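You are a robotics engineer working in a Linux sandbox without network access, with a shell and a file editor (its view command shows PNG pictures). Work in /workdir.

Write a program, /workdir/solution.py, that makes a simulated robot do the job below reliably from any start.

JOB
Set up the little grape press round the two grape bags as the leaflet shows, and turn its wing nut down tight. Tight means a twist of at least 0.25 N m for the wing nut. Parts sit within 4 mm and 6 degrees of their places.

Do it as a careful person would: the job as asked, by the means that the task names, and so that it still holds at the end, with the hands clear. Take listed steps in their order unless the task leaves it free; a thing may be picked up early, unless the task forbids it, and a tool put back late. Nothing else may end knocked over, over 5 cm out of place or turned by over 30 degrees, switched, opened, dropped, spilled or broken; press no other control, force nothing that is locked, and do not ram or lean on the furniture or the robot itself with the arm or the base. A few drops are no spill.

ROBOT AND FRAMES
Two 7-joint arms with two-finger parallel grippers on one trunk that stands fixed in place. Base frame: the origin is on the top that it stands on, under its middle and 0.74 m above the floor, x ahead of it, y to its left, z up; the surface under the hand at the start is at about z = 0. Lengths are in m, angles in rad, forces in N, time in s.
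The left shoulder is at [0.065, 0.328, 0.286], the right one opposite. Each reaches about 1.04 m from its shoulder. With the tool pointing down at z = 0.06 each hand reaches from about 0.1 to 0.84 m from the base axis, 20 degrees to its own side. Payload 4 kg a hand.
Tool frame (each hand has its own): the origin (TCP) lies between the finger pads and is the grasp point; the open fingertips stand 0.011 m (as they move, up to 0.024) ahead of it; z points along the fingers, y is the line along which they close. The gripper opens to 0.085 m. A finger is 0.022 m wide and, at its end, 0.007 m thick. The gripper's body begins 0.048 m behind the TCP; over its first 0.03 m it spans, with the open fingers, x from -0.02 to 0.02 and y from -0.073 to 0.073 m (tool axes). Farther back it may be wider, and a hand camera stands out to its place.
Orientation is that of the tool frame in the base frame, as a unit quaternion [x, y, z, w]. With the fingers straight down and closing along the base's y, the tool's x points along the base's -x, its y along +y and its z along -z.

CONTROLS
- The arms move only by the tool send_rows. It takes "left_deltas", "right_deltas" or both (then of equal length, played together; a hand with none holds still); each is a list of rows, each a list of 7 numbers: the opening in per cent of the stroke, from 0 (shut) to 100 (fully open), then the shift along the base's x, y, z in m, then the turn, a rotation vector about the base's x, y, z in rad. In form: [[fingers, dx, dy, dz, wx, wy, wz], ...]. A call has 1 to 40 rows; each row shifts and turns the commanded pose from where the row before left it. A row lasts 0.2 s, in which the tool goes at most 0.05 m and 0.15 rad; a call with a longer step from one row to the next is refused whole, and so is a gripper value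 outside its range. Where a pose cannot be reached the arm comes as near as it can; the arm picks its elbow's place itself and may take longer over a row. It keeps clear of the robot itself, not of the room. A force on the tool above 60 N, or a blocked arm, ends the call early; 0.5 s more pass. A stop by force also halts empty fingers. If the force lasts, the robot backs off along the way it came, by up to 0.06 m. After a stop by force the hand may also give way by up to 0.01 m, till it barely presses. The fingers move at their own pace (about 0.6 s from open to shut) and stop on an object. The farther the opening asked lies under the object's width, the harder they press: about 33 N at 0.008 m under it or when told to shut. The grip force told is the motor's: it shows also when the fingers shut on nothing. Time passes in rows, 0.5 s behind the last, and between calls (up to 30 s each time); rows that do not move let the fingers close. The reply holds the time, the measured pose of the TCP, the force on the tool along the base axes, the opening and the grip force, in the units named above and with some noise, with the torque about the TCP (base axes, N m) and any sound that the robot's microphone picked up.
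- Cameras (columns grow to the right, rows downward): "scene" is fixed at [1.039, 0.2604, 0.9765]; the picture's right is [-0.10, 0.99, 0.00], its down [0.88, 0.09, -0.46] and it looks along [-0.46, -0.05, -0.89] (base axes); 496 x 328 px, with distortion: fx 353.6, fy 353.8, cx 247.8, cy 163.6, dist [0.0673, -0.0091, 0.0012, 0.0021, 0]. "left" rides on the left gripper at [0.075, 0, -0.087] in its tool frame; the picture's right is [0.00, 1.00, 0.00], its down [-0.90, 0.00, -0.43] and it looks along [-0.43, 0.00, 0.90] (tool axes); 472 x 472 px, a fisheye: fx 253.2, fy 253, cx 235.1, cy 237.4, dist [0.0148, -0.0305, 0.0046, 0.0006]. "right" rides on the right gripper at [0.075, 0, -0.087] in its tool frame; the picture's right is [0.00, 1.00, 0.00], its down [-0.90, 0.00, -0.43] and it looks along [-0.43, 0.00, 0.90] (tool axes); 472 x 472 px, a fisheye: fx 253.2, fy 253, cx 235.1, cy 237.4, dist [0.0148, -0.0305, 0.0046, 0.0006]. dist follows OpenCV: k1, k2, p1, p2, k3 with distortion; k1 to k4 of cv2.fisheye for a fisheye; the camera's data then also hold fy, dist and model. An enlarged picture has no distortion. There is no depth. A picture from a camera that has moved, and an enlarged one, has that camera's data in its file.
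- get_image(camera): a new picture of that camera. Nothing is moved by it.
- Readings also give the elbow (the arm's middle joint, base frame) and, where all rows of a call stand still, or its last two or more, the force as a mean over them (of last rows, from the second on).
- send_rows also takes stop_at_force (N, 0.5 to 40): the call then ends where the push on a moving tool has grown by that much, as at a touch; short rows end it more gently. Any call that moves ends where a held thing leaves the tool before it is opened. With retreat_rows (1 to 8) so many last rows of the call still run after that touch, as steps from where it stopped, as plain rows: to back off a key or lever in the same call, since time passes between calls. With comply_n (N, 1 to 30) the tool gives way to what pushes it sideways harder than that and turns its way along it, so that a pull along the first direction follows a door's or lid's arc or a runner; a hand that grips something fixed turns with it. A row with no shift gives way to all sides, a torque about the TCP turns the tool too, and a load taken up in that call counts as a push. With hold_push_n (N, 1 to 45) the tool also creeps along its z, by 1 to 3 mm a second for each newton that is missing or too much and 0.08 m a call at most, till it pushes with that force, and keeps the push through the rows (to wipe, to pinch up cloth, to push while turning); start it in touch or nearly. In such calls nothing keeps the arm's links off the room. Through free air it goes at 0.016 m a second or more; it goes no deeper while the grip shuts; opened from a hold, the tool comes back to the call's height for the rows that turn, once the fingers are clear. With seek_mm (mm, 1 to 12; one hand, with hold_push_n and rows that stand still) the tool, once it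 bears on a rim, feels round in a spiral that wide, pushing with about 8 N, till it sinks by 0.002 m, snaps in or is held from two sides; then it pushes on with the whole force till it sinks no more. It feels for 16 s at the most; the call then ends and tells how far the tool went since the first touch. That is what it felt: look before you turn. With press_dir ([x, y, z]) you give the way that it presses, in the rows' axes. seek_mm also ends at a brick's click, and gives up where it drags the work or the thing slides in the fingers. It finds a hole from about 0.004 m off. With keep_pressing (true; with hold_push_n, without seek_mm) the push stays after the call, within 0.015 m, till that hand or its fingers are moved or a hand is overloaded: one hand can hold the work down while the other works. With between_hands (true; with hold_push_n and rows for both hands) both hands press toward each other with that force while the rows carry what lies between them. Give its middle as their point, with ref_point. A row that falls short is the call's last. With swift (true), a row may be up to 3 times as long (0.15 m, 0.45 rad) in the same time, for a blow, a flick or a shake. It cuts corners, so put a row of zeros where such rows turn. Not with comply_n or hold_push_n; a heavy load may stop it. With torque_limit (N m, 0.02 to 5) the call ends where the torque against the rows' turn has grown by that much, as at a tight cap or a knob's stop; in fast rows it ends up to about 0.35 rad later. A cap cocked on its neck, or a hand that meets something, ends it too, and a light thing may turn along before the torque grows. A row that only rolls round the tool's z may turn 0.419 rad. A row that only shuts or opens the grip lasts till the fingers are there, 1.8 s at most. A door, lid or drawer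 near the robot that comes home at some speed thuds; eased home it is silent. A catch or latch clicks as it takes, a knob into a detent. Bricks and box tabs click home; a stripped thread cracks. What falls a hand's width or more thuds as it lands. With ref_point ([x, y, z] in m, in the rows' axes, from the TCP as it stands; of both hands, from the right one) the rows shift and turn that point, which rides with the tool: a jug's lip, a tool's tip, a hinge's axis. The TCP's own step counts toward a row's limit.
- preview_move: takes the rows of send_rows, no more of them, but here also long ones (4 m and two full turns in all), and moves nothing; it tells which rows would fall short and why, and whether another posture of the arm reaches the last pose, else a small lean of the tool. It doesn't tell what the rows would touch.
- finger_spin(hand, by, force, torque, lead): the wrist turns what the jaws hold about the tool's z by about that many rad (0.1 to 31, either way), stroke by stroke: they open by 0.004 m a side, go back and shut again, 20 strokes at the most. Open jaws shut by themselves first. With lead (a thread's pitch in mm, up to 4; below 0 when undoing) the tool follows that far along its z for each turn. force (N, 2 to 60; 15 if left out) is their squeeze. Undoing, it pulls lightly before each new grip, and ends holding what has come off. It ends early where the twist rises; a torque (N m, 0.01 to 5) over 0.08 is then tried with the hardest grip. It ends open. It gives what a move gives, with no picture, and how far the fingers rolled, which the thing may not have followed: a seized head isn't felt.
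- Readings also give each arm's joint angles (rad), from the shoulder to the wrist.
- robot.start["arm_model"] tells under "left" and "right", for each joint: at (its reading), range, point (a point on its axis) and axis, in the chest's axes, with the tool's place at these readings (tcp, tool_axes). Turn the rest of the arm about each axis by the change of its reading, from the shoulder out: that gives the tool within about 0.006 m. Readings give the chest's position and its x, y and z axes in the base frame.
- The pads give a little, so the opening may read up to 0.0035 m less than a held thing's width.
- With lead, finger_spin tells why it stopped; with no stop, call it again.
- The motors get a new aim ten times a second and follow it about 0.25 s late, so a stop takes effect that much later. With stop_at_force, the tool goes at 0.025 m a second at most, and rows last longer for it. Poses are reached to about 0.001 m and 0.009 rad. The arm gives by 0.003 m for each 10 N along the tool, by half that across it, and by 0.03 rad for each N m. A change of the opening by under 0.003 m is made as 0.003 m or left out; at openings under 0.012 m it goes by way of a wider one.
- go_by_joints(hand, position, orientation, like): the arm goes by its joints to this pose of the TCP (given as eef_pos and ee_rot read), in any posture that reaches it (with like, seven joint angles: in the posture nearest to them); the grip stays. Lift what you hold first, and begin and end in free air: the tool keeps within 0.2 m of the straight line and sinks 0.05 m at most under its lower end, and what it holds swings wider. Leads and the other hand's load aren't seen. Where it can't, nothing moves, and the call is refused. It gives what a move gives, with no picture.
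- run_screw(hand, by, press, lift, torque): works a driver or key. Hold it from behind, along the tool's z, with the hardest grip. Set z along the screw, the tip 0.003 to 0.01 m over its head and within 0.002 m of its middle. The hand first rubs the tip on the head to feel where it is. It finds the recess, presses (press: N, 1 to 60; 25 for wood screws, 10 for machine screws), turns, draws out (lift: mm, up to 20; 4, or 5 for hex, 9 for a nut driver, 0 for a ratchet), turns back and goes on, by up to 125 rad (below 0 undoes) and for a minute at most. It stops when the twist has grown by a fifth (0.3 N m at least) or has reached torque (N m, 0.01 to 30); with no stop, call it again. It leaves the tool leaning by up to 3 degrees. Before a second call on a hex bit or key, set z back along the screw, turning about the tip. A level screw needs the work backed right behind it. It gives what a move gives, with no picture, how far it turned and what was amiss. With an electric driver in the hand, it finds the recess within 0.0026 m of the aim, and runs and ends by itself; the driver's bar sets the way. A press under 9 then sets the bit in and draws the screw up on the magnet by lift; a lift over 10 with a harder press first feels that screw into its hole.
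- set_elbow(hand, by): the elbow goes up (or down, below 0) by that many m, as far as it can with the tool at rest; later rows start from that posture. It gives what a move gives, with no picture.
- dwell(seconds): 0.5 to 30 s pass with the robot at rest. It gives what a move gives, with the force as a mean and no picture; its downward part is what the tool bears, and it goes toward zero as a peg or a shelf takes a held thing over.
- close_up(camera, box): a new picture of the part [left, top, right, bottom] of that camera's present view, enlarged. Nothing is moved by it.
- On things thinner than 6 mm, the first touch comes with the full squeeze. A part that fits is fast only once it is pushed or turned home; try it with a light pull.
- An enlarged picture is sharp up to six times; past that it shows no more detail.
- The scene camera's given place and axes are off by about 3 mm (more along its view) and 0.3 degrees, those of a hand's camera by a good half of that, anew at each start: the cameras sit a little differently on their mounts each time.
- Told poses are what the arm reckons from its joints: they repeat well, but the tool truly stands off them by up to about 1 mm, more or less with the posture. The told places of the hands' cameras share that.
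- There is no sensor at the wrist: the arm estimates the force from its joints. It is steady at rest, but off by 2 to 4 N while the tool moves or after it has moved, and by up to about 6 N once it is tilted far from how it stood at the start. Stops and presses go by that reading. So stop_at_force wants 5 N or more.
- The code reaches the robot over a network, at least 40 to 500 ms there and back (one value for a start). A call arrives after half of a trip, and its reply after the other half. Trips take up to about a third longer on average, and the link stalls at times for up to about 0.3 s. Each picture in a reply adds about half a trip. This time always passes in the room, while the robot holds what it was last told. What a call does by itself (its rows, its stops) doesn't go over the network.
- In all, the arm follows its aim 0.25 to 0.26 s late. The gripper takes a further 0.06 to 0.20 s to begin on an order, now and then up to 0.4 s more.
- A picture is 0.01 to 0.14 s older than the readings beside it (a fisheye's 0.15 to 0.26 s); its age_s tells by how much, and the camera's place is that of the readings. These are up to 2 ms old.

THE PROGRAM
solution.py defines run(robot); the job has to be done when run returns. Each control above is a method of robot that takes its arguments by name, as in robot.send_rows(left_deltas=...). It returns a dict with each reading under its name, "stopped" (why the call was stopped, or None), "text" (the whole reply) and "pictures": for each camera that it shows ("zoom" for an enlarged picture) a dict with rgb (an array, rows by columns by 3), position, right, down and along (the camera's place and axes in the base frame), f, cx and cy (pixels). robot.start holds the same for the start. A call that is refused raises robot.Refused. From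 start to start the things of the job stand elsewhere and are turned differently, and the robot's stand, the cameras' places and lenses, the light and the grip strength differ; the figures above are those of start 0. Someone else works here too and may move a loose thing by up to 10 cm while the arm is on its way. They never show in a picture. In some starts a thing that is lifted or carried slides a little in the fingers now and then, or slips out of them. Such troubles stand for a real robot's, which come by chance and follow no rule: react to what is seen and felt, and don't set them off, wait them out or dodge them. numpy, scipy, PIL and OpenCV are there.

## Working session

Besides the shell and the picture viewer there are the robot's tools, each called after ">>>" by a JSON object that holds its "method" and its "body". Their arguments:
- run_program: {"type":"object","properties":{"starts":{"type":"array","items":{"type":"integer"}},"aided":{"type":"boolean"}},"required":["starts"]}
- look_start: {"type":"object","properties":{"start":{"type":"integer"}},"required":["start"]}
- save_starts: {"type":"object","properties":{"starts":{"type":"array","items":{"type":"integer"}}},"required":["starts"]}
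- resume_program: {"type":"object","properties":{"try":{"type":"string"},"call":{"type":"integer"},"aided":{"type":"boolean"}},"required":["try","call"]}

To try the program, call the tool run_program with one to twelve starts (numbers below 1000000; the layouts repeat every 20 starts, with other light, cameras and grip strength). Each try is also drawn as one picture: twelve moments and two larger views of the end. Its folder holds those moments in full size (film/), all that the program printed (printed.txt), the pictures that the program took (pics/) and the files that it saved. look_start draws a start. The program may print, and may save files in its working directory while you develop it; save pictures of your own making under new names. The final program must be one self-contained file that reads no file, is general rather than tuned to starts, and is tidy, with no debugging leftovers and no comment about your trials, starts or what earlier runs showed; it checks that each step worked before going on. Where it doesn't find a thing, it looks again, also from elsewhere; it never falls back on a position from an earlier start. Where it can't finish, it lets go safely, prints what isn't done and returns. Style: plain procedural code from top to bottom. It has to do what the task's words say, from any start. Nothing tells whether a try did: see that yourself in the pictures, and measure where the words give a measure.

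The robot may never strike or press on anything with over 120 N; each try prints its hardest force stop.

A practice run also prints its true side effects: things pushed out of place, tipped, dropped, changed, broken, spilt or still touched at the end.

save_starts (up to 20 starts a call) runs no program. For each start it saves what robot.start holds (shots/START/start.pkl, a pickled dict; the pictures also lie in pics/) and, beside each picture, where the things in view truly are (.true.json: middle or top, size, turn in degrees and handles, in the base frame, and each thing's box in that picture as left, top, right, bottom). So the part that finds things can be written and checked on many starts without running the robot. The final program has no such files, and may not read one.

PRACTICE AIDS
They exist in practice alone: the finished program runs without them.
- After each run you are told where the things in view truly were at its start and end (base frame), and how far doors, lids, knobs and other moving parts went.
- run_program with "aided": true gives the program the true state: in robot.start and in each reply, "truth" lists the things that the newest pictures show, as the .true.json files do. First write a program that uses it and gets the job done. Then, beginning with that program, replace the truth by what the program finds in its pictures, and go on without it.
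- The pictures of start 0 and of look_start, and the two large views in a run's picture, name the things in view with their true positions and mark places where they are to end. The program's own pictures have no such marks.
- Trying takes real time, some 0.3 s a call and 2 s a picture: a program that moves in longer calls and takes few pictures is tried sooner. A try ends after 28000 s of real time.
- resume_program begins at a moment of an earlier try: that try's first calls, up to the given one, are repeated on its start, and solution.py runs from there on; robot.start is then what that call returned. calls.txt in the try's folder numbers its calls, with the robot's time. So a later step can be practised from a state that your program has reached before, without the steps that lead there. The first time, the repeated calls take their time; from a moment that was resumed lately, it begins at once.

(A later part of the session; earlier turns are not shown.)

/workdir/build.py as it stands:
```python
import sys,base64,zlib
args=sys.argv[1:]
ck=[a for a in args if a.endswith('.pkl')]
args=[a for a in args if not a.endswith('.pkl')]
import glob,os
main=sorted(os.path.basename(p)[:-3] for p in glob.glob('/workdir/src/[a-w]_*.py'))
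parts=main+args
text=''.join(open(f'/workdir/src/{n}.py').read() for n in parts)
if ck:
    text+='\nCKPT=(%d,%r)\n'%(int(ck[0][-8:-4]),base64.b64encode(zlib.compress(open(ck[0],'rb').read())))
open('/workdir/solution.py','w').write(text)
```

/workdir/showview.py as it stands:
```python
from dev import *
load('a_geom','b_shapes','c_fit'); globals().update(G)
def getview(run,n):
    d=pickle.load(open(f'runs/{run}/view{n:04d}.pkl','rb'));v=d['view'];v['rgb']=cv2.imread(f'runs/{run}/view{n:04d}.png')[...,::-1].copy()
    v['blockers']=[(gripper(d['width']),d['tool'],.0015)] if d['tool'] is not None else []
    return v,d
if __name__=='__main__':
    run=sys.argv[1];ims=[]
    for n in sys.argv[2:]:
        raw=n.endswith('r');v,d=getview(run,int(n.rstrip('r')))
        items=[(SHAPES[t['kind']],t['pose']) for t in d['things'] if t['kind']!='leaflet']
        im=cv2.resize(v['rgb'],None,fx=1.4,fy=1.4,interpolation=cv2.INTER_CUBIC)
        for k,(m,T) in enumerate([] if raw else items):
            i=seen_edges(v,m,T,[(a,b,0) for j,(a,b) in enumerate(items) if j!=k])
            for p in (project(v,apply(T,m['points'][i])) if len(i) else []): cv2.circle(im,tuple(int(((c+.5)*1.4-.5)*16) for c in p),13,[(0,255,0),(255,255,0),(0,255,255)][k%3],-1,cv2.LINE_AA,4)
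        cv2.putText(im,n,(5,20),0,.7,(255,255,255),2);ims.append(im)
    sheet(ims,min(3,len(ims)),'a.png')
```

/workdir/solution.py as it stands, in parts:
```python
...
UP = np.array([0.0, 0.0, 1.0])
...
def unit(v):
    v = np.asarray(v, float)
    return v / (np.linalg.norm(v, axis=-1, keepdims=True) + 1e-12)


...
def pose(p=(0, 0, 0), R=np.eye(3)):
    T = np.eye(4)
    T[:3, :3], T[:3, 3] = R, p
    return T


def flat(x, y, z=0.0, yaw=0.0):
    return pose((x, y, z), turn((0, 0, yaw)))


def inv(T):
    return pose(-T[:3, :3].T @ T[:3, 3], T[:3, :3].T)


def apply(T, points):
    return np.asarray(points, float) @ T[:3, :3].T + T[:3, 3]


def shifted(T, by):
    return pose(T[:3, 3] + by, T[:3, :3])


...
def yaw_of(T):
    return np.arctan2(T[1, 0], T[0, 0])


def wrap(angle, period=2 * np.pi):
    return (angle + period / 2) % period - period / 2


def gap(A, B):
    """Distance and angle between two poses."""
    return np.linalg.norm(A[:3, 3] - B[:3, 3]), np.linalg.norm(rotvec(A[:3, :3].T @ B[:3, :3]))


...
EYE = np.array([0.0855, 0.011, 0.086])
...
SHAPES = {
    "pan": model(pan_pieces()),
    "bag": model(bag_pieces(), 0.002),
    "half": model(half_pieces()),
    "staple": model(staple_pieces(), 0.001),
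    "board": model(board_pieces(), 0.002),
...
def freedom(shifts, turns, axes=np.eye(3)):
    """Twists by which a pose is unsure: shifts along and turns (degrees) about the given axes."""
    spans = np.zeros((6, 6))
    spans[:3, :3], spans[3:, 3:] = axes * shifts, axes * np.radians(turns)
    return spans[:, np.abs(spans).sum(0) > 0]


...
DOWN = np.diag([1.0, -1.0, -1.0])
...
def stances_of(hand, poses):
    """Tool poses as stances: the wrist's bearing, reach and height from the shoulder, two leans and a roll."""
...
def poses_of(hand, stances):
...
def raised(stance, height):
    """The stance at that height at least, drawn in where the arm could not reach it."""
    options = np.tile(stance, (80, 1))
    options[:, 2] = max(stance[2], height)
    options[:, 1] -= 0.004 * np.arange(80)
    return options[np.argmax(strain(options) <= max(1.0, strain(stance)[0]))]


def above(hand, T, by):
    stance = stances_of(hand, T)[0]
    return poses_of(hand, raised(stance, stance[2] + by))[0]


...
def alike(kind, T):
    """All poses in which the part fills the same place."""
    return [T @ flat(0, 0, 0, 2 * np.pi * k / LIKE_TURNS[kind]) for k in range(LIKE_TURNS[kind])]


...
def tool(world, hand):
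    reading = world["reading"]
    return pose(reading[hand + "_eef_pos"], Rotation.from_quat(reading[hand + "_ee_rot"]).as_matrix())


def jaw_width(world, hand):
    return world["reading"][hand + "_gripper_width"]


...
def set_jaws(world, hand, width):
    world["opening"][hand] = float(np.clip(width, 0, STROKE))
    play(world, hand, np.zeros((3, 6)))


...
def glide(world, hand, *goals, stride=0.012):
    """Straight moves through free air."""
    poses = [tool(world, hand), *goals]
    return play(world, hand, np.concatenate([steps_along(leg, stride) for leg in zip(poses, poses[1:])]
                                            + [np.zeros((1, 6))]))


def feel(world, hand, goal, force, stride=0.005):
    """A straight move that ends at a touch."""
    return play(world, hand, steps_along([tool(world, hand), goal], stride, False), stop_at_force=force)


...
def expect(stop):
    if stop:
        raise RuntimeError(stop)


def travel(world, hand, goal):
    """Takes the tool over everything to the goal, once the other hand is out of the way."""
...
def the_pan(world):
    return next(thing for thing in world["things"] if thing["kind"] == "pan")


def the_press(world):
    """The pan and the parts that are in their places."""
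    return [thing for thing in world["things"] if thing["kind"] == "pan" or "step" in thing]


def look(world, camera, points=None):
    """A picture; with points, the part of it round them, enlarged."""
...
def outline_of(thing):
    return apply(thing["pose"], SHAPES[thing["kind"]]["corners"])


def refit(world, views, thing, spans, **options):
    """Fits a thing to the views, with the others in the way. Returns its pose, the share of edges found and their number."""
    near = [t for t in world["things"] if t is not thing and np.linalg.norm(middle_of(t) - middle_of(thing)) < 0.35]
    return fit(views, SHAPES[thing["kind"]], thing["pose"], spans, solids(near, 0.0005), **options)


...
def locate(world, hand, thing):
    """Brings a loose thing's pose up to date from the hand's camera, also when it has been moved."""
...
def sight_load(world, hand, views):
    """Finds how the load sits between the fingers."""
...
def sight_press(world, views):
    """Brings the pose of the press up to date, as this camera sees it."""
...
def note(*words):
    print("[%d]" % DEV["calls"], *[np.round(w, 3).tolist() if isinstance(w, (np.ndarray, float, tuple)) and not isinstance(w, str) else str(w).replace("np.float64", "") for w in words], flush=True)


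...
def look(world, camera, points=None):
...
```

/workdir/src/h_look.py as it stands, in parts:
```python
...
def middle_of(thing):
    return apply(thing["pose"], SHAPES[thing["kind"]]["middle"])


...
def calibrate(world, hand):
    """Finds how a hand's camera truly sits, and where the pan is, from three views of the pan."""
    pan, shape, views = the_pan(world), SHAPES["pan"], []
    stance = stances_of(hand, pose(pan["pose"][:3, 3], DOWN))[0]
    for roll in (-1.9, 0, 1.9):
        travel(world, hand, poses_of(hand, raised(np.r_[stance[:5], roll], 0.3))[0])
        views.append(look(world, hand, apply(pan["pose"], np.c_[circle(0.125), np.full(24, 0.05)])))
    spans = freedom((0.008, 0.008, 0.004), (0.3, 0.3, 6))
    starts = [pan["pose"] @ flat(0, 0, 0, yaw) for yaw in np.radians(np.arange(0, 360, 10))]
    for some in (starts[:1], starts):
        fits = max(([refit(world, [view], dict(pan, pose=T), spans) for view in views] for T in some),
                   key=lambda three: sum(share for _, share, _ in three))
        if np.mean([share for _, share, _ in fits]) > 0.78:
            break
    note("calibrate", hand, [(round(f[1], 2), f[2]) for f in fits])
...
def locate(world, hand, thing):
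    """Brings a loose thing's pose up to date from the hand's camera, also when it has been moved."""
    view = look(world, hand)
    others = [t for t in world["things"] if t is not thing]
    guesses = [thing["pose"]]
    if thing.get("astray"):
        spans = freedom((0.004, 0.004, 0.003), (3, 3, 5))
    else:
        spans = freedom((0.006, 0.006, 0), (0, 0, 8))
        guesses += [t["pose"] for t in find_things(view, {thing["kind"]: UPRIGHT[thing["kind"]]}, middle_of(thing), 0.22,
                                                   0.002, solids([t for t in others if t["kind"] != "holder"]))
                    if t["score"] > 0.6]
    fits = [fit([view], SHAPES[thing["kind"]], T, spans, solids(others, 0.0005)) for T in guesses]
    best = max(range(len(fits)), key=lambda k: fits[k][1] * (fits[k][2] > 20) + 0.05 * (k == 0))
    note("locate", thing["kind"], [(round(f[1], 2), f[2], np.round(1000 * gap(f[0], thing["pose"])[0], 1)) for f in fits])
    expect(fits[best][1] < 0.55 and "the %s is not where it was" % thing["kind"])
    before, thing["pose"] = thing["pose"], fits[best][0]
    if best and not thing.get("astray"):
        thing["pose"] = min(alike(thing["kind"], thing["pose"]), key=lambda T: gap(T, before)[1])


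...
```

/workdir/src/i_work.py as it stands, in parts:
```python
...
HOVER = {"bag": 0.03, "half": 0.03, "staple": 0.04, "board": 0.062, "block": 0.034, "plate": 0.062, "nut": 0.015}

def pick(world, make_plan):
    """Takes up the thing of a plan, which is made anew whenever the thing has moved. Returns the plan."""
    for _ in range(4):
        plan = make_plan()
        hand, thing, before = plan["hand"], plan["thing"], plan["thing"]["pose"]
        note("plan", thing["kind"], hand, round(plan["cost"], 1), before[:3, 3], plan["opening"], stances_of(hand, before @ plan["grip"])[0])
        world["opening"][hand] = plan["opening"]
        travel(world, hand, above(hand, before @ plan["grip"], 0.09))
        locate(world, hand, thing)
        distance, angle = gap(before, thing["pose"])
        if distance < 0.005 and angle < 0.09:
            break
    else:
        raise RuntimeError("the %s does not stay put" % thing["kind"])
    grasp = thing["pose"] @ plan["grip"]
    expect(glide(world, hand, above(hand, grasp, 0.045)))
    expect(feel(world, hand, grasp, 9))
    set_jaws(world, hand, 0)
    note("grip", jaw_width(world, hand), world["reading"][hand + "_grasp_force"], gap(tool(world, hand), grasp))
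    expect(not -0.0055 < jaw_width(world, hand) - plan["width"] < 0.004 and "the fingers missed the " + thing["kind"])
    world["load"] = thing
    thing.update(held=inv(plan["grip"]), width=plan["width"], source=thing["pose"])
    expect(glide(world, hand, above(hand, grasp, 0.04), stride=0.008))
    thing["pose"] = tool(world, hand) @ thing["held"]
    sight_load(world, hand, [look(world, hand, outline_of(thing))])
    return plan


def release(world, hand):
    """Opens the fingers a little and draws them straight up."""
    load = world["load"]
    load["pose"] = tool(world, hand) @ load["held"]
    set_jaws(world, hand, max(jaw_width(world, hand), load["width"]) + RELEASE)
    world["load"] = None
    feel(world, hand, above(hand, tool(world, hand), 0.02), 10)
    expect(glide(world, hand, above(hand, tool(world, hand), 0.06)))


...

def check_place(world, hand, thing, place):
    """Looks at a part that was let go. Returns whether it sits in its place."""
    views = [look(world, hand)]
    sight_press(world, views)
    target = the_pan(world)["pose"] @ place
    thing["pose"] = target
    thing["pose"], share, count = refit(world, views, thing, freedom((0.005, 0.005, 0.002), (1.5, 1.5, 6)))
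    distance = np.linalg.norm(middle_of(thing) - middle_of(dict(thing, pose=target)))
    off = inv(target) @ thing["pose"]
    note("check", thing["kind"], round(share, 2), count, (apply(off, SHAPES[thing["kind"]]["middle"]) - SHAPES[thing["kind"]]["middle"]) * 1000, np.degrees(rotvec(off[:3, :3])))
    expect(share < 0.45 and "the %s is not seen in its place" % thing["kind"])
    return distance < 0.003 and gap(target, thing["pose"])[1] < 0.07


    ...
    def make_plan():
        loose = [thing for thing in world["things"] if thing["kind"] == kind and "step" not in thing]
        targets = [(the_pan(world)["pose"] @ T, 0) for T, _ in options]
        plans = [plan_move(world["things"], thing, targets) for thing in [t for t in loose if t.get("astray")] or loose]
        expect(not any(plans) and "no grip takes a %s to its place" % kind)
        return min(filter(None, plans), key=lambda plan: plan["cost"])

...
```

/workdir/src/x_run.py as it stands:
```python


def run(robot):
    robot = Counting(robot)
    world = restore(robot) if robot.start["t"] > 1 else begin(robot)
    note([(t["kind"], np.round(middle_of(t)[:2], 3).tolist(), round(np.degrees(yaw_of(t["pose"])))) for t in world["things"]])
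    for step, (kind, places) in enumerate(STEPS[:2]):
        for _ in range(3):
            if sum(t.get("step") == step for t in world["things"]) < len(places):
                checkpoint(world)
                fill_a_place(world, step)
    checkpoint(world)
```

>>> {"method": "resume_program", "body": {"try": "012_start0", "call": 35, "aided": true}}

```text
start 0: the program crashed; ended at 204 s after 38 calls; force stops 0; side effects: none; picture: runs/013_start0/film.png
truly, at the start (base frame, m): press pan middle [0.424, 0.158, 0.105], turned 49.0 degrees; basket half middle [0.154, -0.015, 0.05], turned -134.0 degrees; staple middle [0.522, -0.016, 0.033], turned 135.0 degrees; grape bag middle [0.287, -0.071, 0.025], turned 128.0 degrees; press board middle [0.186, -0.253, 0.015], turned -156.0 degrees; press block middle [0.369, -0.146, 0.011], turned 81.0 degrees; press block middle [0.353, -0.002, 0.011], turned 156.0 degrees; basket half middle [0.547, 0.445, 0.05], turned -127.0 degrees; staple middle [0.581, 0.044, 0.033], turned 135.0 degrees; grape bag middle [0.648, 0.178, 0.025], turned 141.0 degrees; press board middle [0.706, 0.285, 0.015], turned -54.0 degrees; press block middle [0.861, 0.313, 0.011], turned -11.0 degrees; press block middle [0.729, 0.435, 0.011], turned -175.0 degrees; thrust plate middle [0.138, 0.166, 0.013], turned 132.0 degrees; wing nut middle [0.58, 0.306, 0.017], turned -44.0 degrees; leaflet middle [0.344, 0.551, 0.133], turned 49.0 degrees
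truly, at the end (base frame, m): press pan middle [0.424, 0.158, 0.105], turned 49.0 degrees; basket half middle [0.154, -0.015, 0.05], turned -134.0 degrees; staple middle [0.522, -0.016, 0.033], turned 135.0 degrees; grape bag middle [0.393, 0.186, 0.065], turned 49.0 degrees; press board middle [0.186, -0.253, 0.015], turned -156.0 degrees; press block middle [0.369, -0.146, 0.011], turned 81.0 degrees; press block middle [0.353, -0.002, 0.011], turned 156.0 degrees; basket half middle [0.605, 0.403, 0.05], turned -127.0 degrees; staple middle [0.581, 0.044, 0.033], turned 135.0 degrees; grape bag middle [0.438, 0.145, 0.065], turned 49.0 degrees; press board middle [0.706, 0.285, 0.015], turned -54.0 degrees; press block middle [0.861, 0.313, 0.011], turned -11.0 degrees; press block middle [0.729, 0.435, 0.011], turned -175.0 degrees; thrust plate middle [0.138, 0.166, 0.013], turned 132.0 degrees; wing nut middle [0.58, 0.306, 0.017], turned -44.0 degrees; leaflet middle [0.344, 0.551, 0.133], turned 49.0 degrees
0.582, 0.044], 134), ('holder', [0.553, 0.015], 45), ('staple', [0.524, -0.015], 136), ('nut', [0.582, 0.308], 136), ('half', [0.548, 0.445], -127), ('block', [0.861, 0.314], 169), ('half', [0.155, -0.016], -134), ('leaflet', [0.365, 0.54], 49)]
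[35] checkpoint 109.5
[35] plan bag left 1.6 [0.649, 0.18, 0.0] 0.062 [-0.178, 0.526, 0.058, -0.1, -0.184, -0.498]
[37] locate bag [((1.0), 109, (1.1)), ((1.0), 109, (1.1))]
[40] grip 0.04 32.6 [0.0, 0.004]
[42] load bag 1.0 102 1 [-0.679, -0.528, -0.611] [-0.331, -0.174, 0.216] w 0.04
[45] load bag 1.0 101 1 [-0.574, -0.053, -0.635] [-0.005, -0.021, 0.197] w 0.04
[45] press 0.93 805 [0.045, -0.018, -0.49] -0.49 0.312
[47] lower [-0.208, -0.992, 1.746] None [-0.5, -0.9, 3.9]
[51] press 0.92 640 [-0.002, -0.304, -0.363] -0.853 -0.103
[51] check bag 1.0 108 [-0.986, -0.984, 0.84] [-0.001, 0.007, 0.047]
[51] checkpoint 147.8
[51] plan bag left 2.4 [0.289, -0.071, 0.0] 0.062 [-1.027, 0.553, 0.058, -0.026, 0.208, 0.125]
[53] locate bag [((1.0), 146, (1.3)), ((1.0), 146, (1.4))]
[56] grip 0.039 32.1 [0.001, 0.004]
[58] load bag 1.0 116 1 [-0.224, -1.011, 0.671] [0.553, 0.222, -0.272] w 0.039
[61] load bag 1.0 94 1 [-0.534, -0.046, -0.755] [-0.305, 0.531, -0.236] w 0.039
[61] press 0.83 609 [-0.216, 0.133, 0.62] -0.233 -0.194
[63] lower [0.684, -0.28, 1.299] None [1.0, 0.2, 1.8]
[67] press 0.91 697 [0.041, 0.066, -0.766] -0.998 -0.279
[67] check bag 0.99 146 [-0.202, -0.541, 1.793] [0.249, -0.435, 0.806]
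[67] checkpoint 185.2
[67] plan half left 1.2 [0.517, 0.468, 0.0] 0.038 [0.367, 0.62, 0.102, -0.276, 0.315, 0.72]
[70] locate half [((0.89), 1080, (0.8)), ((0.89), 1080, (0.8))]
[73] grip 0.0 25.9 [0.0, 0.006]
Traceback (most recent call last):
  File "solution.py", line 1364, in run
    fill_a_place(world, step)
    ~~~~~~~~~~~~^^^^^^^^^^^^^
  File "solution.py", line 1284, in fill_a_place
    plan = pick(world, make_plan)
  File "solution.py", line 1206, in pick
    expect(not -0.0055 < jaw_width(world, hand) - plan["width"] < 0.004 and "the fingers missed the " + thing["kind"])
    ~~~~~~^^^^^^^^^^^^^^^^^^^^^^^^^^^^^^^^^^^^^^^^^^^^^^^^^^^^^^^^^^^^^^^^^^^^^^^^^^^^^^^^^^^^^^^^^^^^^^^^^^^^^^^^^^^^
  File "solution.py", line 947, in expect
    raise RuntimeError(stop)
RuntimeError: the fingers missed the half
```

View /workdir/runs/013_start0/film.png

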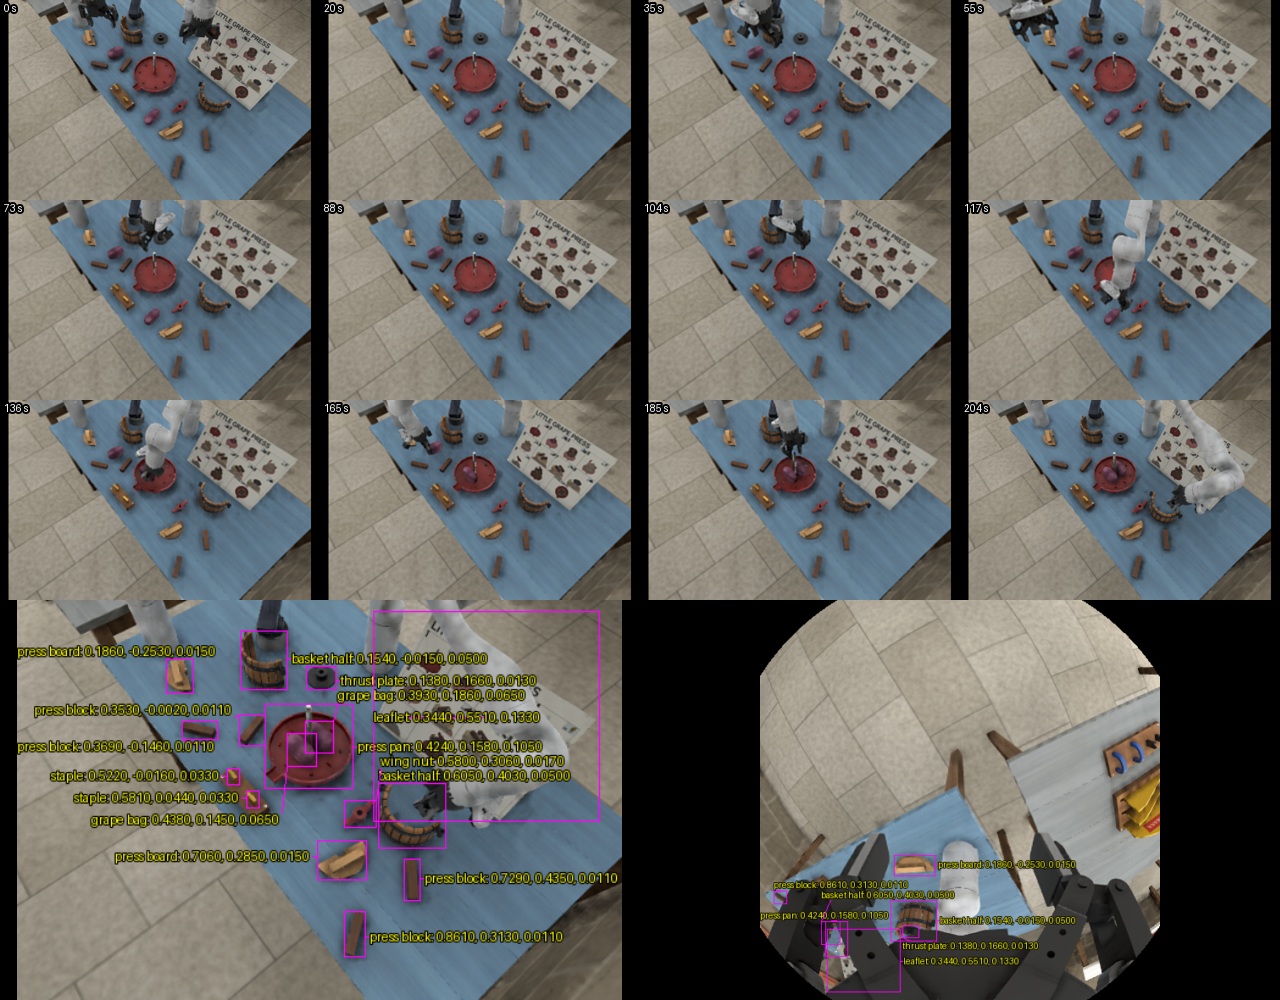

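```bash
cd /workdir; tail -12 runs/013_start0/calls.txt; ls runs/013_start0 runs/013_start0/film; python showview.py 013_start0 51 67 70
```

```text
62 176.9 s send_rows
63 179.3 s send_rows
64 180.8 s send_rows
65 182.6 s send_rows
66 185.2 s send_rows
67 185.6 s get_image
68 195.3 s send_rows
69 196.6 s send_rows
70 196.9 s get_image
71 199.5 s send_rows
72 202.1 s send_rows
73 203.9 s send_rows
runs/013_start0:
calls.txt
ckpt0035.pkl
ckpt0051.pkl
ckpt0067.pkl
film
film.png
pics
printed.txt
solution.py
view0037.pkl
view0037.png
view0042.pkl
view0042.png
view0044.pkl
view0044.png
view0045.pkl
view0045.png
view0051.pkl
view0051.png
view0053.pkl
view0053.png
view0058.pkl
view0058.png
view0060.pkl
view0060.png
view0061.pkl
view0061.png
view0067.pkl
view0067.png
view0070.pkl
view0070.png

runs/013_start0/film:
00_0s.png
01_20s.png
02_35s.png
03_55s.png
04_73s.png
05_88s.png
06_104s.png
07_117s.png
08_136s.png
09_165s.png
10_185s.png
11_204s.png
```

View /workdir/v/a.png

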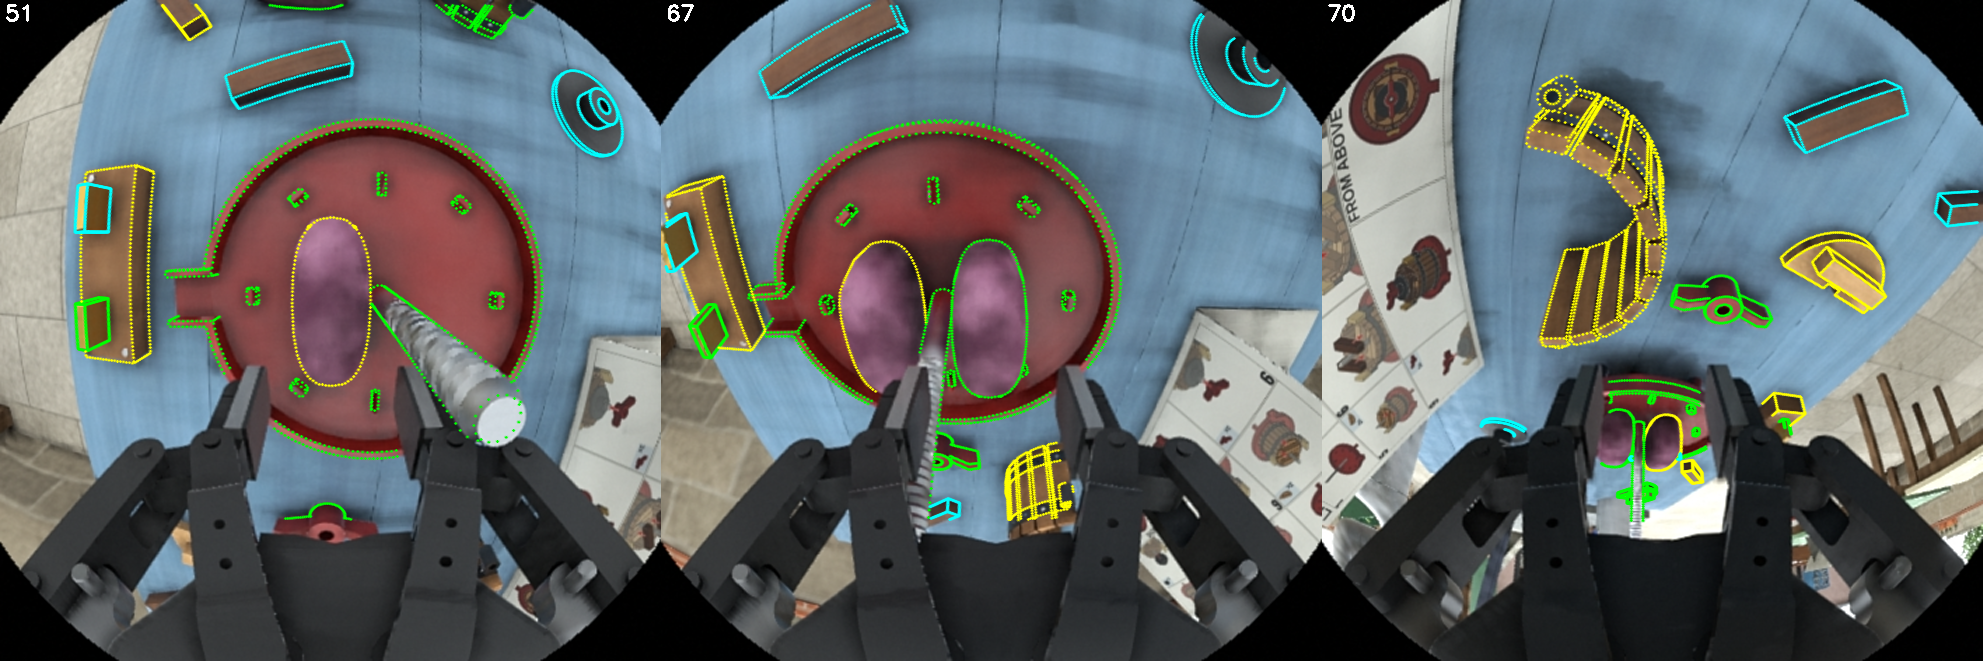

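```bash
cd /workdir; python - <<'E'
p='/workdir/src/i_work.py';s=open(p).read()
i=s.index('def pick');j=s.index('def release')
s=s[:i]+'''def has_moved(world, hand, thing):
    before = thing["pose"]
    locate(world, hand, thing)
    distance, angle = gap(before, thing["pose"])
    return distance > 0.005 or angle > 0.09


def close_on(world, plan):
    """Goes down to the thing of a plan and shuts the fingers. Returns whether they hold it."""
    hand, thing = plan["hand"], plan["thing"]
    world["opening"][hand] = plan["opening"]
    travel(world, hand, above(hand, thing["pose"] @ plan["grip"], 0.09))
    if has_moved(world, hand, thing):
        return False
    expect(glide(world, hand, above(hand, thing["pose"] @ plan["grip"], 0.035)))
    if has_moved(world, hand, thing):
        return False
    grasp = thing["pose"] @ plan["grip"]
    expect(glide(world, hand, above(hand, grasp, 0.03)))
    feel(world, hand, grasp, 9)
    if gap(tool(world, hand), grasp)[0] < 0.003:
        set_jaws(world, hand, 0)
        note("grip", jaw_width(world, hand), world["reading"][hand + "_grasp_force"], gap(tool(world, hand), grasp))
        if -0.0055 < jaw_width(world, hand) - plan["width"] < 0.004:
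            return True
        set_jaws(world, hand, plan["opening"])
    note("missed", gap(tool(world, hand), grasp))
    expect(glide(world, hand, above(hand, grasp, 0.09)))
    locate(world, hand, thing)
    return False


def pick(world, make_plan):
    """Takes up the thing of a plan, which is made anew whenever the thing has moved. Returns the plan."""
    for _ in range(5):
        plan = make_plan()
        hand, thing = plan["hand"], plan["thing"]
        note("plan", thing["kind"], hand, round(plan["cost"], 1), thing["pose"][:3, 3], plan["opening"], stances_of(hand, thing["pose"] @ plan["grip"])[0], stances_of(hand, plan["target"] @ plan["grip"])[0])
        if close_on(world, plan):
            break
    else:
        raise RuntimeError("the %s cannot be taken up" % thing["kind"])
    world["load"] = thing
    thing.update(held=inv(plan["grip"]), width=plan["width"], source=thing["pose"])
    expect(glide(world, hand, above(hand, tool(world, hand), 0.04), stride=0.008))
    thing["pose"] = tool(world, hand) @ thing["held"]
    sight_load(world, hand, [look(world, hand, outline_of(thing))])
    return plan


'''+s[j:]
i=s.index('def aim');j=s.index('def check_place')
s=s[:i]+'''def eyes_near(world, T):
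    """The two eyes of the basket that are nearest to a pose."""
    eyes = np.concatenate([apply(t["pose"], EYE * [(1, 1, 1), (-1, 1, 1)]) for t in the_press(world) if t["kind"] == "half"])
    return eyes[np.argsort(np.linalg.norm(eyes - T[:3, 3], axis=1))[:2]]


def target_of(world, kind, place):
    """The pose of a place; for a staple, as the basket's eyes stand."""
    target = the_pan(world)["pose"] @ place
    if kind == "staple":
        eyes = eyes_near(world, target)
        across = np.arctan2(*(eyes[1] - eyes[0])[1::-1]) + np.pi / 2
        return flat(*eyes.mean(0)[:2], target[2, 3], yaw_of(target) + wrap(across - yaw_of(target), np.pi))
    return target


def aim(world, hand, place):
    """Sights the load and the press together. Returns the load's target."""
    load = world["load"]
    load["pose"] = tool(world, hand) @ load["held"]
    near = apply(target_of(world, load["kind"], place), SHAPES[load["kind"]]["corners"])
    views = [look(world, hand), look(world, hand, np.r_[outline_of(load), near])]
    sight_load(world, hand, views[1:])
    sight_press(world, views)
    if load["kind"] == "staple":
        for half in (t for t in the_press(world) if t["kind"] == "half"):
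            before = half["pose"]
            half["pose"], share, count = refit(world, views[1:], half, freedom((0.001, 0.001, 0.0005), (0, 0, 0.7)), search=False)
            note("half", share, count, (half["pose"] - before)[:3, 3] * 1000)
        note("eyes", apply(inv(the_pan(world)["pose"]), eyes_near(world, load["pose"])) * 1000)
    return target_of(world, load["kind"], place)


def lower(world, hand, place):
    """Brings the load over its place in the press and lowers it there."""
    load, kind = world["load"], world["load"]["kind"]
    target, rise = target_of(world, kind, place), HOVER[kind] * UP
    aside = 0.02 * unit((apply(target, SHAPES[kind]["middle"]) - the_pan(world)["pose"][:3, 3]) * (1, 1, 0))
    if kind in ("plate", "nut"):
        aside = -0.06 * unit((target @ inv(load["held"]))[:3, 0] * (1, 1, 0))
    aside *= kind != "staple"
    travel(world, hand, shifted(target, rise + aside) @ inv(load["held"]))
    for _ in range(3):
        goal = aim(world, hand, place) @ inv(load["held"])
        expect(glide(world, hand, shifted(goal, rise), stride=0.008))
        stop = feel(world, hand, goal, 8, 0.004)
        short = tool(world, hand)[2, 3] - goal[2, 3]
        note("lower", (tool(world, hand)[:3, 3] - goal[:3, 3]) * 1000, stop and stop[:60], world["reading"][hand + "_ft_force"])
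        if short < 0.003:
            return
        expect(glide(world, hand, shifted(tool(world, hand), rise - short * UP), shifted(goal, rise + aside), stride=0.008))
    raise RuntimeError("the %s does not go down into its place" % kind)


'''+s[j:]
open(p,'w').write(s)
E
sed -i 's/STEPS\[:2\]/STEPS[:7]/' src/x_run.py
python build.py x_dev x_run runs/013_start0/ckpt0067.pkl; ls -la solution.py
```

```text
-rw-r--r-- 1 agent agent 87055 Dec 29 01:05 solution.py
```

>>> {"method": "resume_program", "body": {"try": "013_start0", "call": 67, "aided": true}}

```text
start 0: the program crashed; ended at 200 s after 5 calls; force stops 0; side effects: none; picture: runs/014_start0/film.png
truly, at the start (base frame, m): press pan middle [0.424, 0.158, 0.105], turned 49.0 degrees; basket half middle [0.154, -0.015, 0.05], turned -134.0 degrees; staple middle [0.522, -0.016, 0.033], turned 135.0 degrees; grape bag middle [0.287, -0.071, 0.025], turned 128.0 degrees; press board middle [0.186, -0.253, 0.015], turned -156.0 degrees; press block middle [0.369, -0.146, 0.011], turned 81.0 degrees; press block middle [0.353, -0.002, 0.011], turned 156.0 degrees; basket half middle [0.547, 0.445, 0.05], turned -127.0 degrees; staple middle [0.581, 0.044, 0.033], turned 135.0 degrees; grape bag middle [0.648, 0.178, 0.025], turned 141.0 degrees; press board middle [0.706, 0.285, 0.015], turned -54.0 degrees; press block middle [0.861, 0.313, 0.011], turned -11.0 degrees; press block middle [0.729, 0.435, 0.011], turned -175.0 degrees; thrust plate middle [0.138, 0.166, 0.013], turned 132.0 degrees; wing nut middle [0.58, 0.306, 0.017], turned -44.0 degrees; leaflet middle [0.344, 0.551, 0.133], turned 49.0 degrees
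truly, at the end (base frame, m): press pan middle [0.424, 0.158, 0.105], turned 49.0 degrees; basket half middle [0.154, -0.015, 0.05], turned -134.0 degrees; staple middle [0.522, -0.016, 0.033], turned 135.0 degrees; grape bag middle [0.393, 0.186, 0.065], turned 49.0 degrees; press board middle [0.186, -0.253, 0.015], turned -156.0 degrees; press block middle [0.369, -0.146, 0.011], turned 81.0 degrees; press block middle [0.353, -0.002, 0.011], turned 156.0 degrees; basket half middle [0.605, 0.403, 0.05], turned -127.0 degrees; staple middle [0.581, 0.044, 0.033], turned 135.0 degrees; grape bag middle [0.438, 0.145, 0.065], turned 49.0 degrees; press board middle [0.706, 0.285, 0.015], turned -54.0 degrees; press block middle [0.861, 0.313, 0.011], turned -11.0 degrees; press block middle [0.729, 0.435, 0.011], turned -175.0 degrees; thrust plate middle [0.138, 0.166, 0.013], turned 132.0 degrees; wing nut middle [0.58, 0.306, 0.017], turned -44.0 degrees; leaflet middle [0.344, 0.551, 0.133], turned 49.0 degrees
[67] [('bag', [0.393, 0.185], 49), ('bag', [0.438, 0.144], 48), ('plate', [0.14, 0.166], 0), ('pan', [0.425, 0.157], 48), ('board', [0.708, 0.286], -55), ('block', [0.354, -0.001], 157), ('board', [0.186, -0.254], -156), ('block', [0.369, -0.146], 82), ('block', [0.73, 0.436], 5), ('staple', [0.582, 0.044], 134), ('holder', [0.553, 0.015], 45), ('staple', [0.524, -0.015], 136), ('nut', [0.582, 0.308], 136), ('half', [0.548, 0.445], -127), ('block', [0.861, 0.314], 169), ('half', [0.155, -0.016], -134), ('leaflet', [0.365, 0.54], 49)]
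[67] checkpoint 185.2
[67] plan half left 1.2 [0.517, 0.468, 0.0] 0.038 [0.367, 0.62, 0.102, -0.276, 0.315, 0.72] [-0.186, 0.493, 0.141, -0.388, 0.158, 1.185]
[70] locate half [((0.9), 1080, (0.7)), ((0.9), 1080, (0.7))]
[72] locate half [((0.1), 993, (5.4))]
Traceback (most recent call last):
  File "solution.py", line 1408, in run
    fill_a_place(world, step)
    ~~~~~~~~~~~~^^^^^^^^^^^^^
  File "solution.py", line 1328, in fill_a_place
    plan = pick(world, make_plan)
  File "solution.py", line 1225, in pick
    if close_on(world, plan):
       ~~~~~~~~^^^^^^^^^^^^^
  File "solution.py", line 1202, in close_on
    if has_moved(world, hand, thing):
       ~~~~~~~~~^^^^^^^^^^^^^^^^^^^^
  File "solution.py", line 1189, in has_moved
    locate(world, hand, thing)
    ~~~~~~^^^^^^^^^^^^^^^^^^^^
  File "solution.py", line 1129, in locate
    expect(fits[best][1] < 0.55 and "the %s is not where it was" % thing["kind"])
    ~~~~~~^^^^^^^^^^^^^^^^^^^^^^^^^^^^^^^^^^^^^^^^^^^^^^^^^^^^^^^^^^^^^^^^^^^^^^^
  File "solution.py", line 947, in expect
    raise RuntimeError(stop)
RuntimeError: the half is not where it was
```

```bash
cd /workdir; python - <<'E'
p='/workdir/src/h_look.py';s=open(p).read()
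s=s.replace('''    """Brings a loose thing's pose up to date from the hand's camera, also when it has been moved."""''','''    """Brings a loose thing's pose up to date from the hand's camera. Returns whether it was seen."""''')
s=s.replace('''    expect(fits[best][1] < 0.55 and "the %s is not where it was" % thing["kind"])
    before, thing["pose"] = thing["pose"], fits[best][0]
    if best and not thing.get("astray"):
        thing["pose"] = min(alike(thing["kind"], thing["pose"]), key=lambda T: gap(T, before)[1])
''','''    if fits[best][1] < 0.6:
        return False
    thing["pose"] = min(alike(thing["kind"], fits[best][0]), key=lambda T: gap(T, thing["pose"])[1])
    return True


def hover_over(world, hand, point, roll, height):
    """Takes the hand, with its wrist that high over the shoulder, to where its camera looks down on a point."""
    stance = stances_of(hand, pose(point, DOWN))[0]
    travel(world, hand, poses_of(hand, raised(np.r_[stance[:5], roll], height))[0])


def look_for(world, hand, thing):
    """Looks from higher up, and from several sides, for a thing that is not where it was."""
    for roll in (0, 1.8, -1.8):
        hover_over(world, hand, middle_of(thing), roll, 0.3)
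        if locate(world, hand, thing):
            return
    raise RuntimeError("the %s is not where it was" % thing["kind"])
''')
s=s.replace('''    stance = stances_of(hand, pose(pan["pose"][:3, 3], DOWN))[0]
    for roll in (-1.9, 0, 1.9):
        travel(world, hand, poses_of(hand, raised(np.r_[stance[:5], roll], 0.3))[0])
''','''    for roll in (-1.9, 0, 1.9):
        hover_over(world, hand, pan["pose"][:3, 3], roll, 0.3)
''')
open(p,'w').write(s)
p='/workdir/src/i_work.py';s=open(p).read()
s=s.replace('''    before = thing["pose"]
    locate(world, hand, thing)
    distance''','''    before = thing["pose"]
    if not locate(world, hand, thing):
        look_for(world, hand, thing)
        return True
    distance''')
s=s.replace('''    expect(glide(world, hand, above(hand, grasp, 0.09)))
    locate(world, hand, thing)
''','''    expect(glide(world, hand, above(hand, grasp, 0.09)))
    has_moved(world, hand, thing)
''')
open(p,'w').write(s)
E
python build.py x_dev x_run runs/013_start0/ckpt0067.pkl; ls -la solution.py
```

```text
-rw-r--r-- 1 agent agent 87575 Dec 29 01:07 solution.py
```

>>> {"method": "resume_program", "body": {"try": "013_start0", "call": 67, "aided": true}}

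```text
start 0: the program ran to its end; ended at 636 s after 208 calls; force stops 0; side effects: none; picture: runs/015_start0/film.png
truly, at the start (base frame, m): press pan middle [0.424, 0.158, 0.105], turned 49.0 degrees; basket half middle [0.154, -0.015, 0.05], turned -134.0 degrees; staple middle [0.522, -0.016, 0.033], turned 135.0 degrees; grape bag middle [0.287, -0.071, 0.025], turned 128.0 degrees; press board middle [0.186, -0.253, 0.015], turned -156.0 degrees; press block middle [0.369, -0.146, 0.011], turned 81.0 degrees; press block middle [0.353, -0.002, 0.011], turned 156.0 degrees; basket half middle [0.547, 0.445, 0.05], turned -127.0 degrees; staple middle [0.581, 0.044, 0.033], turned 135.0 degrees; grape bag middle [0.648, 0.178, 0.025], turned 141.0 degrees; press board middle [0.706, 0.285, 0.015], turned -54.0 degrees; press block middle [0.861, 0.313, 0.011], turned -11.0 degrees; press block middle [0.729, 0.435, 0.011], turned -175.0 degrees; thrust plate middle [0.138, 0.166, 0.013], turned 132.0 degrees; wing nut middle [0.58, 0.306, 0.017], turned -44.0 degrees; leaflet middle [0.344, 0.551, 0.133], turned 49.0 degrees
truly, at the end (base frame, m): press pan middle [0.424, 0.158, 0.105], turned 49.0 degrees; basket half middle [0.385, 0.191, 0.09], turned 49.0 degrees; staple middle [0.36, 0.102, 0.128], turned -128.0 degrees; press board middle [0.391, 0.187, 0.105], turned 49.0 degrees; press block middle [0.393, 0.184, 0.153], turned 51.0 degrees; press block middle [0.397, 0.144, 0.131], turned 140.0 degrees; basket half middle [0.445, 0.141, 0.09], turned -130.0 degrees; staple middle [0.471, 0.231, 0.128], turned -127.0 degrees; press board middle [0.44, 0.146, 0.105], turned -131.0 degrees; press block middle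 [0.437, 0.146, 0.153], turned 49.0 degrees; press block middle [0.434, 0.188, 0.131], turned 139.0 degrees; thrust plate middle [0.415, 0.167, 0.177], turned -179.0 degrees; wing nut middle [0.58, 0.306, 0.017], turned -44.0 degrees; leaflet middle [0.344, 0.551, 0.133], turned 49.0 degrees
, -0.45, 0.655] [-0.085, -4.016, 0.0] w 0.022
[214] press 0.77 1203 [0.422, -0.844, -0.231] -0.232 0.46
[216] lower [-0.254, 0.129, 0.656] None [0.4, 0.3, 3.6]
[220] press 0.85 1094 [0.064, 0.56, -0.036] -0.268 -0.022
[220] check block 0.97 112 [0.295, -0.577, 0.989] [0.004, 0.228, -0.128]
[220] checkpoint 516.6
[220] plan block left 1.8 [0.369, -0.146, 0.0] 0.042 [-0.961, 0.546, 0.052, 0.0, 0.0, -0.753] [-0.337, 0.373, 0.194, 0.0, 0.0, -1.941]
[222] locate block [((1.0), 123, (1.2)), ((0.99), 123, (1.2))]
[224] locate block [((0.98), 123, (0.1)), ((1.0), 123, (0.8))]
[227] grip 0.022 32.8 [0.001, 0.006]
[229] load block 1.0 92 1 [-1.249, -0.304, 1.547] [-0.116, -1.321, 0.167] w 0.022
[232] load block 1.0 81 1 [0.541, 0.248, -0.596] [0.079, -0.757, 0.174] w 0.022
[232] press 0.84 1411 [-0.122, -0.758, 0.276] 0.007 0.834
[234] lower [-1.146, 0.265, 0.288] None [0.2, 0.5, 0.1]
[238] press 0.87 1161 [0.278, -0.211, -0.583] -0.576 0.02
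[238] check block 0.98 112 [-0.695, 0.269, 0.827] [-0.008, -0.133, 0.611]
[238] checkpoint 552.4
[238] plan block left 2.4 [0.861, 0.314, 0.0] 0.042 [0.011, 0.679, 0.039, -0.062, -0.308, -0.199] [-0.751, 0.409, 0.18, 0.314, 0.019, 1.63]
[240] locate block [((1.0), 112, (1.0)), ((1.0), 112, (1.0))]
[242] locate block [((1.0), 112, (0.1)), ((1.0), 112, (0.1))]
[245] grip 0.022 32.9 [0.0, 0.005]
[247] load block 1.0 79 1 [-0.592, -0.193, 0.472] [-0.124, -1.666, 0.209] w 0.022
[250] load block 1.0 79 1 [-0.191, 0.576, -0.157] [0.057, 1.085, 0.186] w 0.022
[250] press 0.83 1144 [-0.797, 0.076, 0.727] 0.151 -1.225
[252] lower [-0.054, -0.531, 0.773] None [1.3, -0.4, -0.3]
[256] press 0.87 945 [-0.279, 1.138, -0.335] -0.184 -0.099
[256] check block 0.98 112 [0.839, 0.961, 0.901] [-0.015, -0.093, -0.037]
[256] checkpoint 587.1
[256] plan plate right 0.2 [0.14, 0.166, 0.0] 0.056 [1.41, 0.503, 0.056, 0.0, 0.0, 0.158] [0.95, 0.611, 0.22, 0.0, 0.0, 1.476]
[259] locate plate [((0.95), 331, (2.7)), ((0.95), 331, (2.7))]
[261] locate plate [((0.88), 311, (0.3)), ((0.9), 310, (0.2))]
[264] grip 0.035 33.7 [0.0, 0.006]
[266] load plate 0.95 247 1 [-0.125, 0.249, -1.266] [-0.128, -0.241, 0.002] w 0.035
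[269] load plate 0.86 248 1 [0.177, -1.139, -0.008] [0.168, 0.151, 0.04] w 0.035
[269] press 0.74 2072 [-0.919, -1.155, -0.5] -0.685 0.218
[271] lower [0.252, -0.306, 1.588] None [1.9, 1.6, -2.2]
[275] press 0.85 1104 [0.519, -1.102, -0.127] -0.811 0.79
[275] check plate 0.91 317 [-0.06, 1.188, 1.992] [-0.453, 0.055, -0.264]
[275] checkpoint 635.0
```

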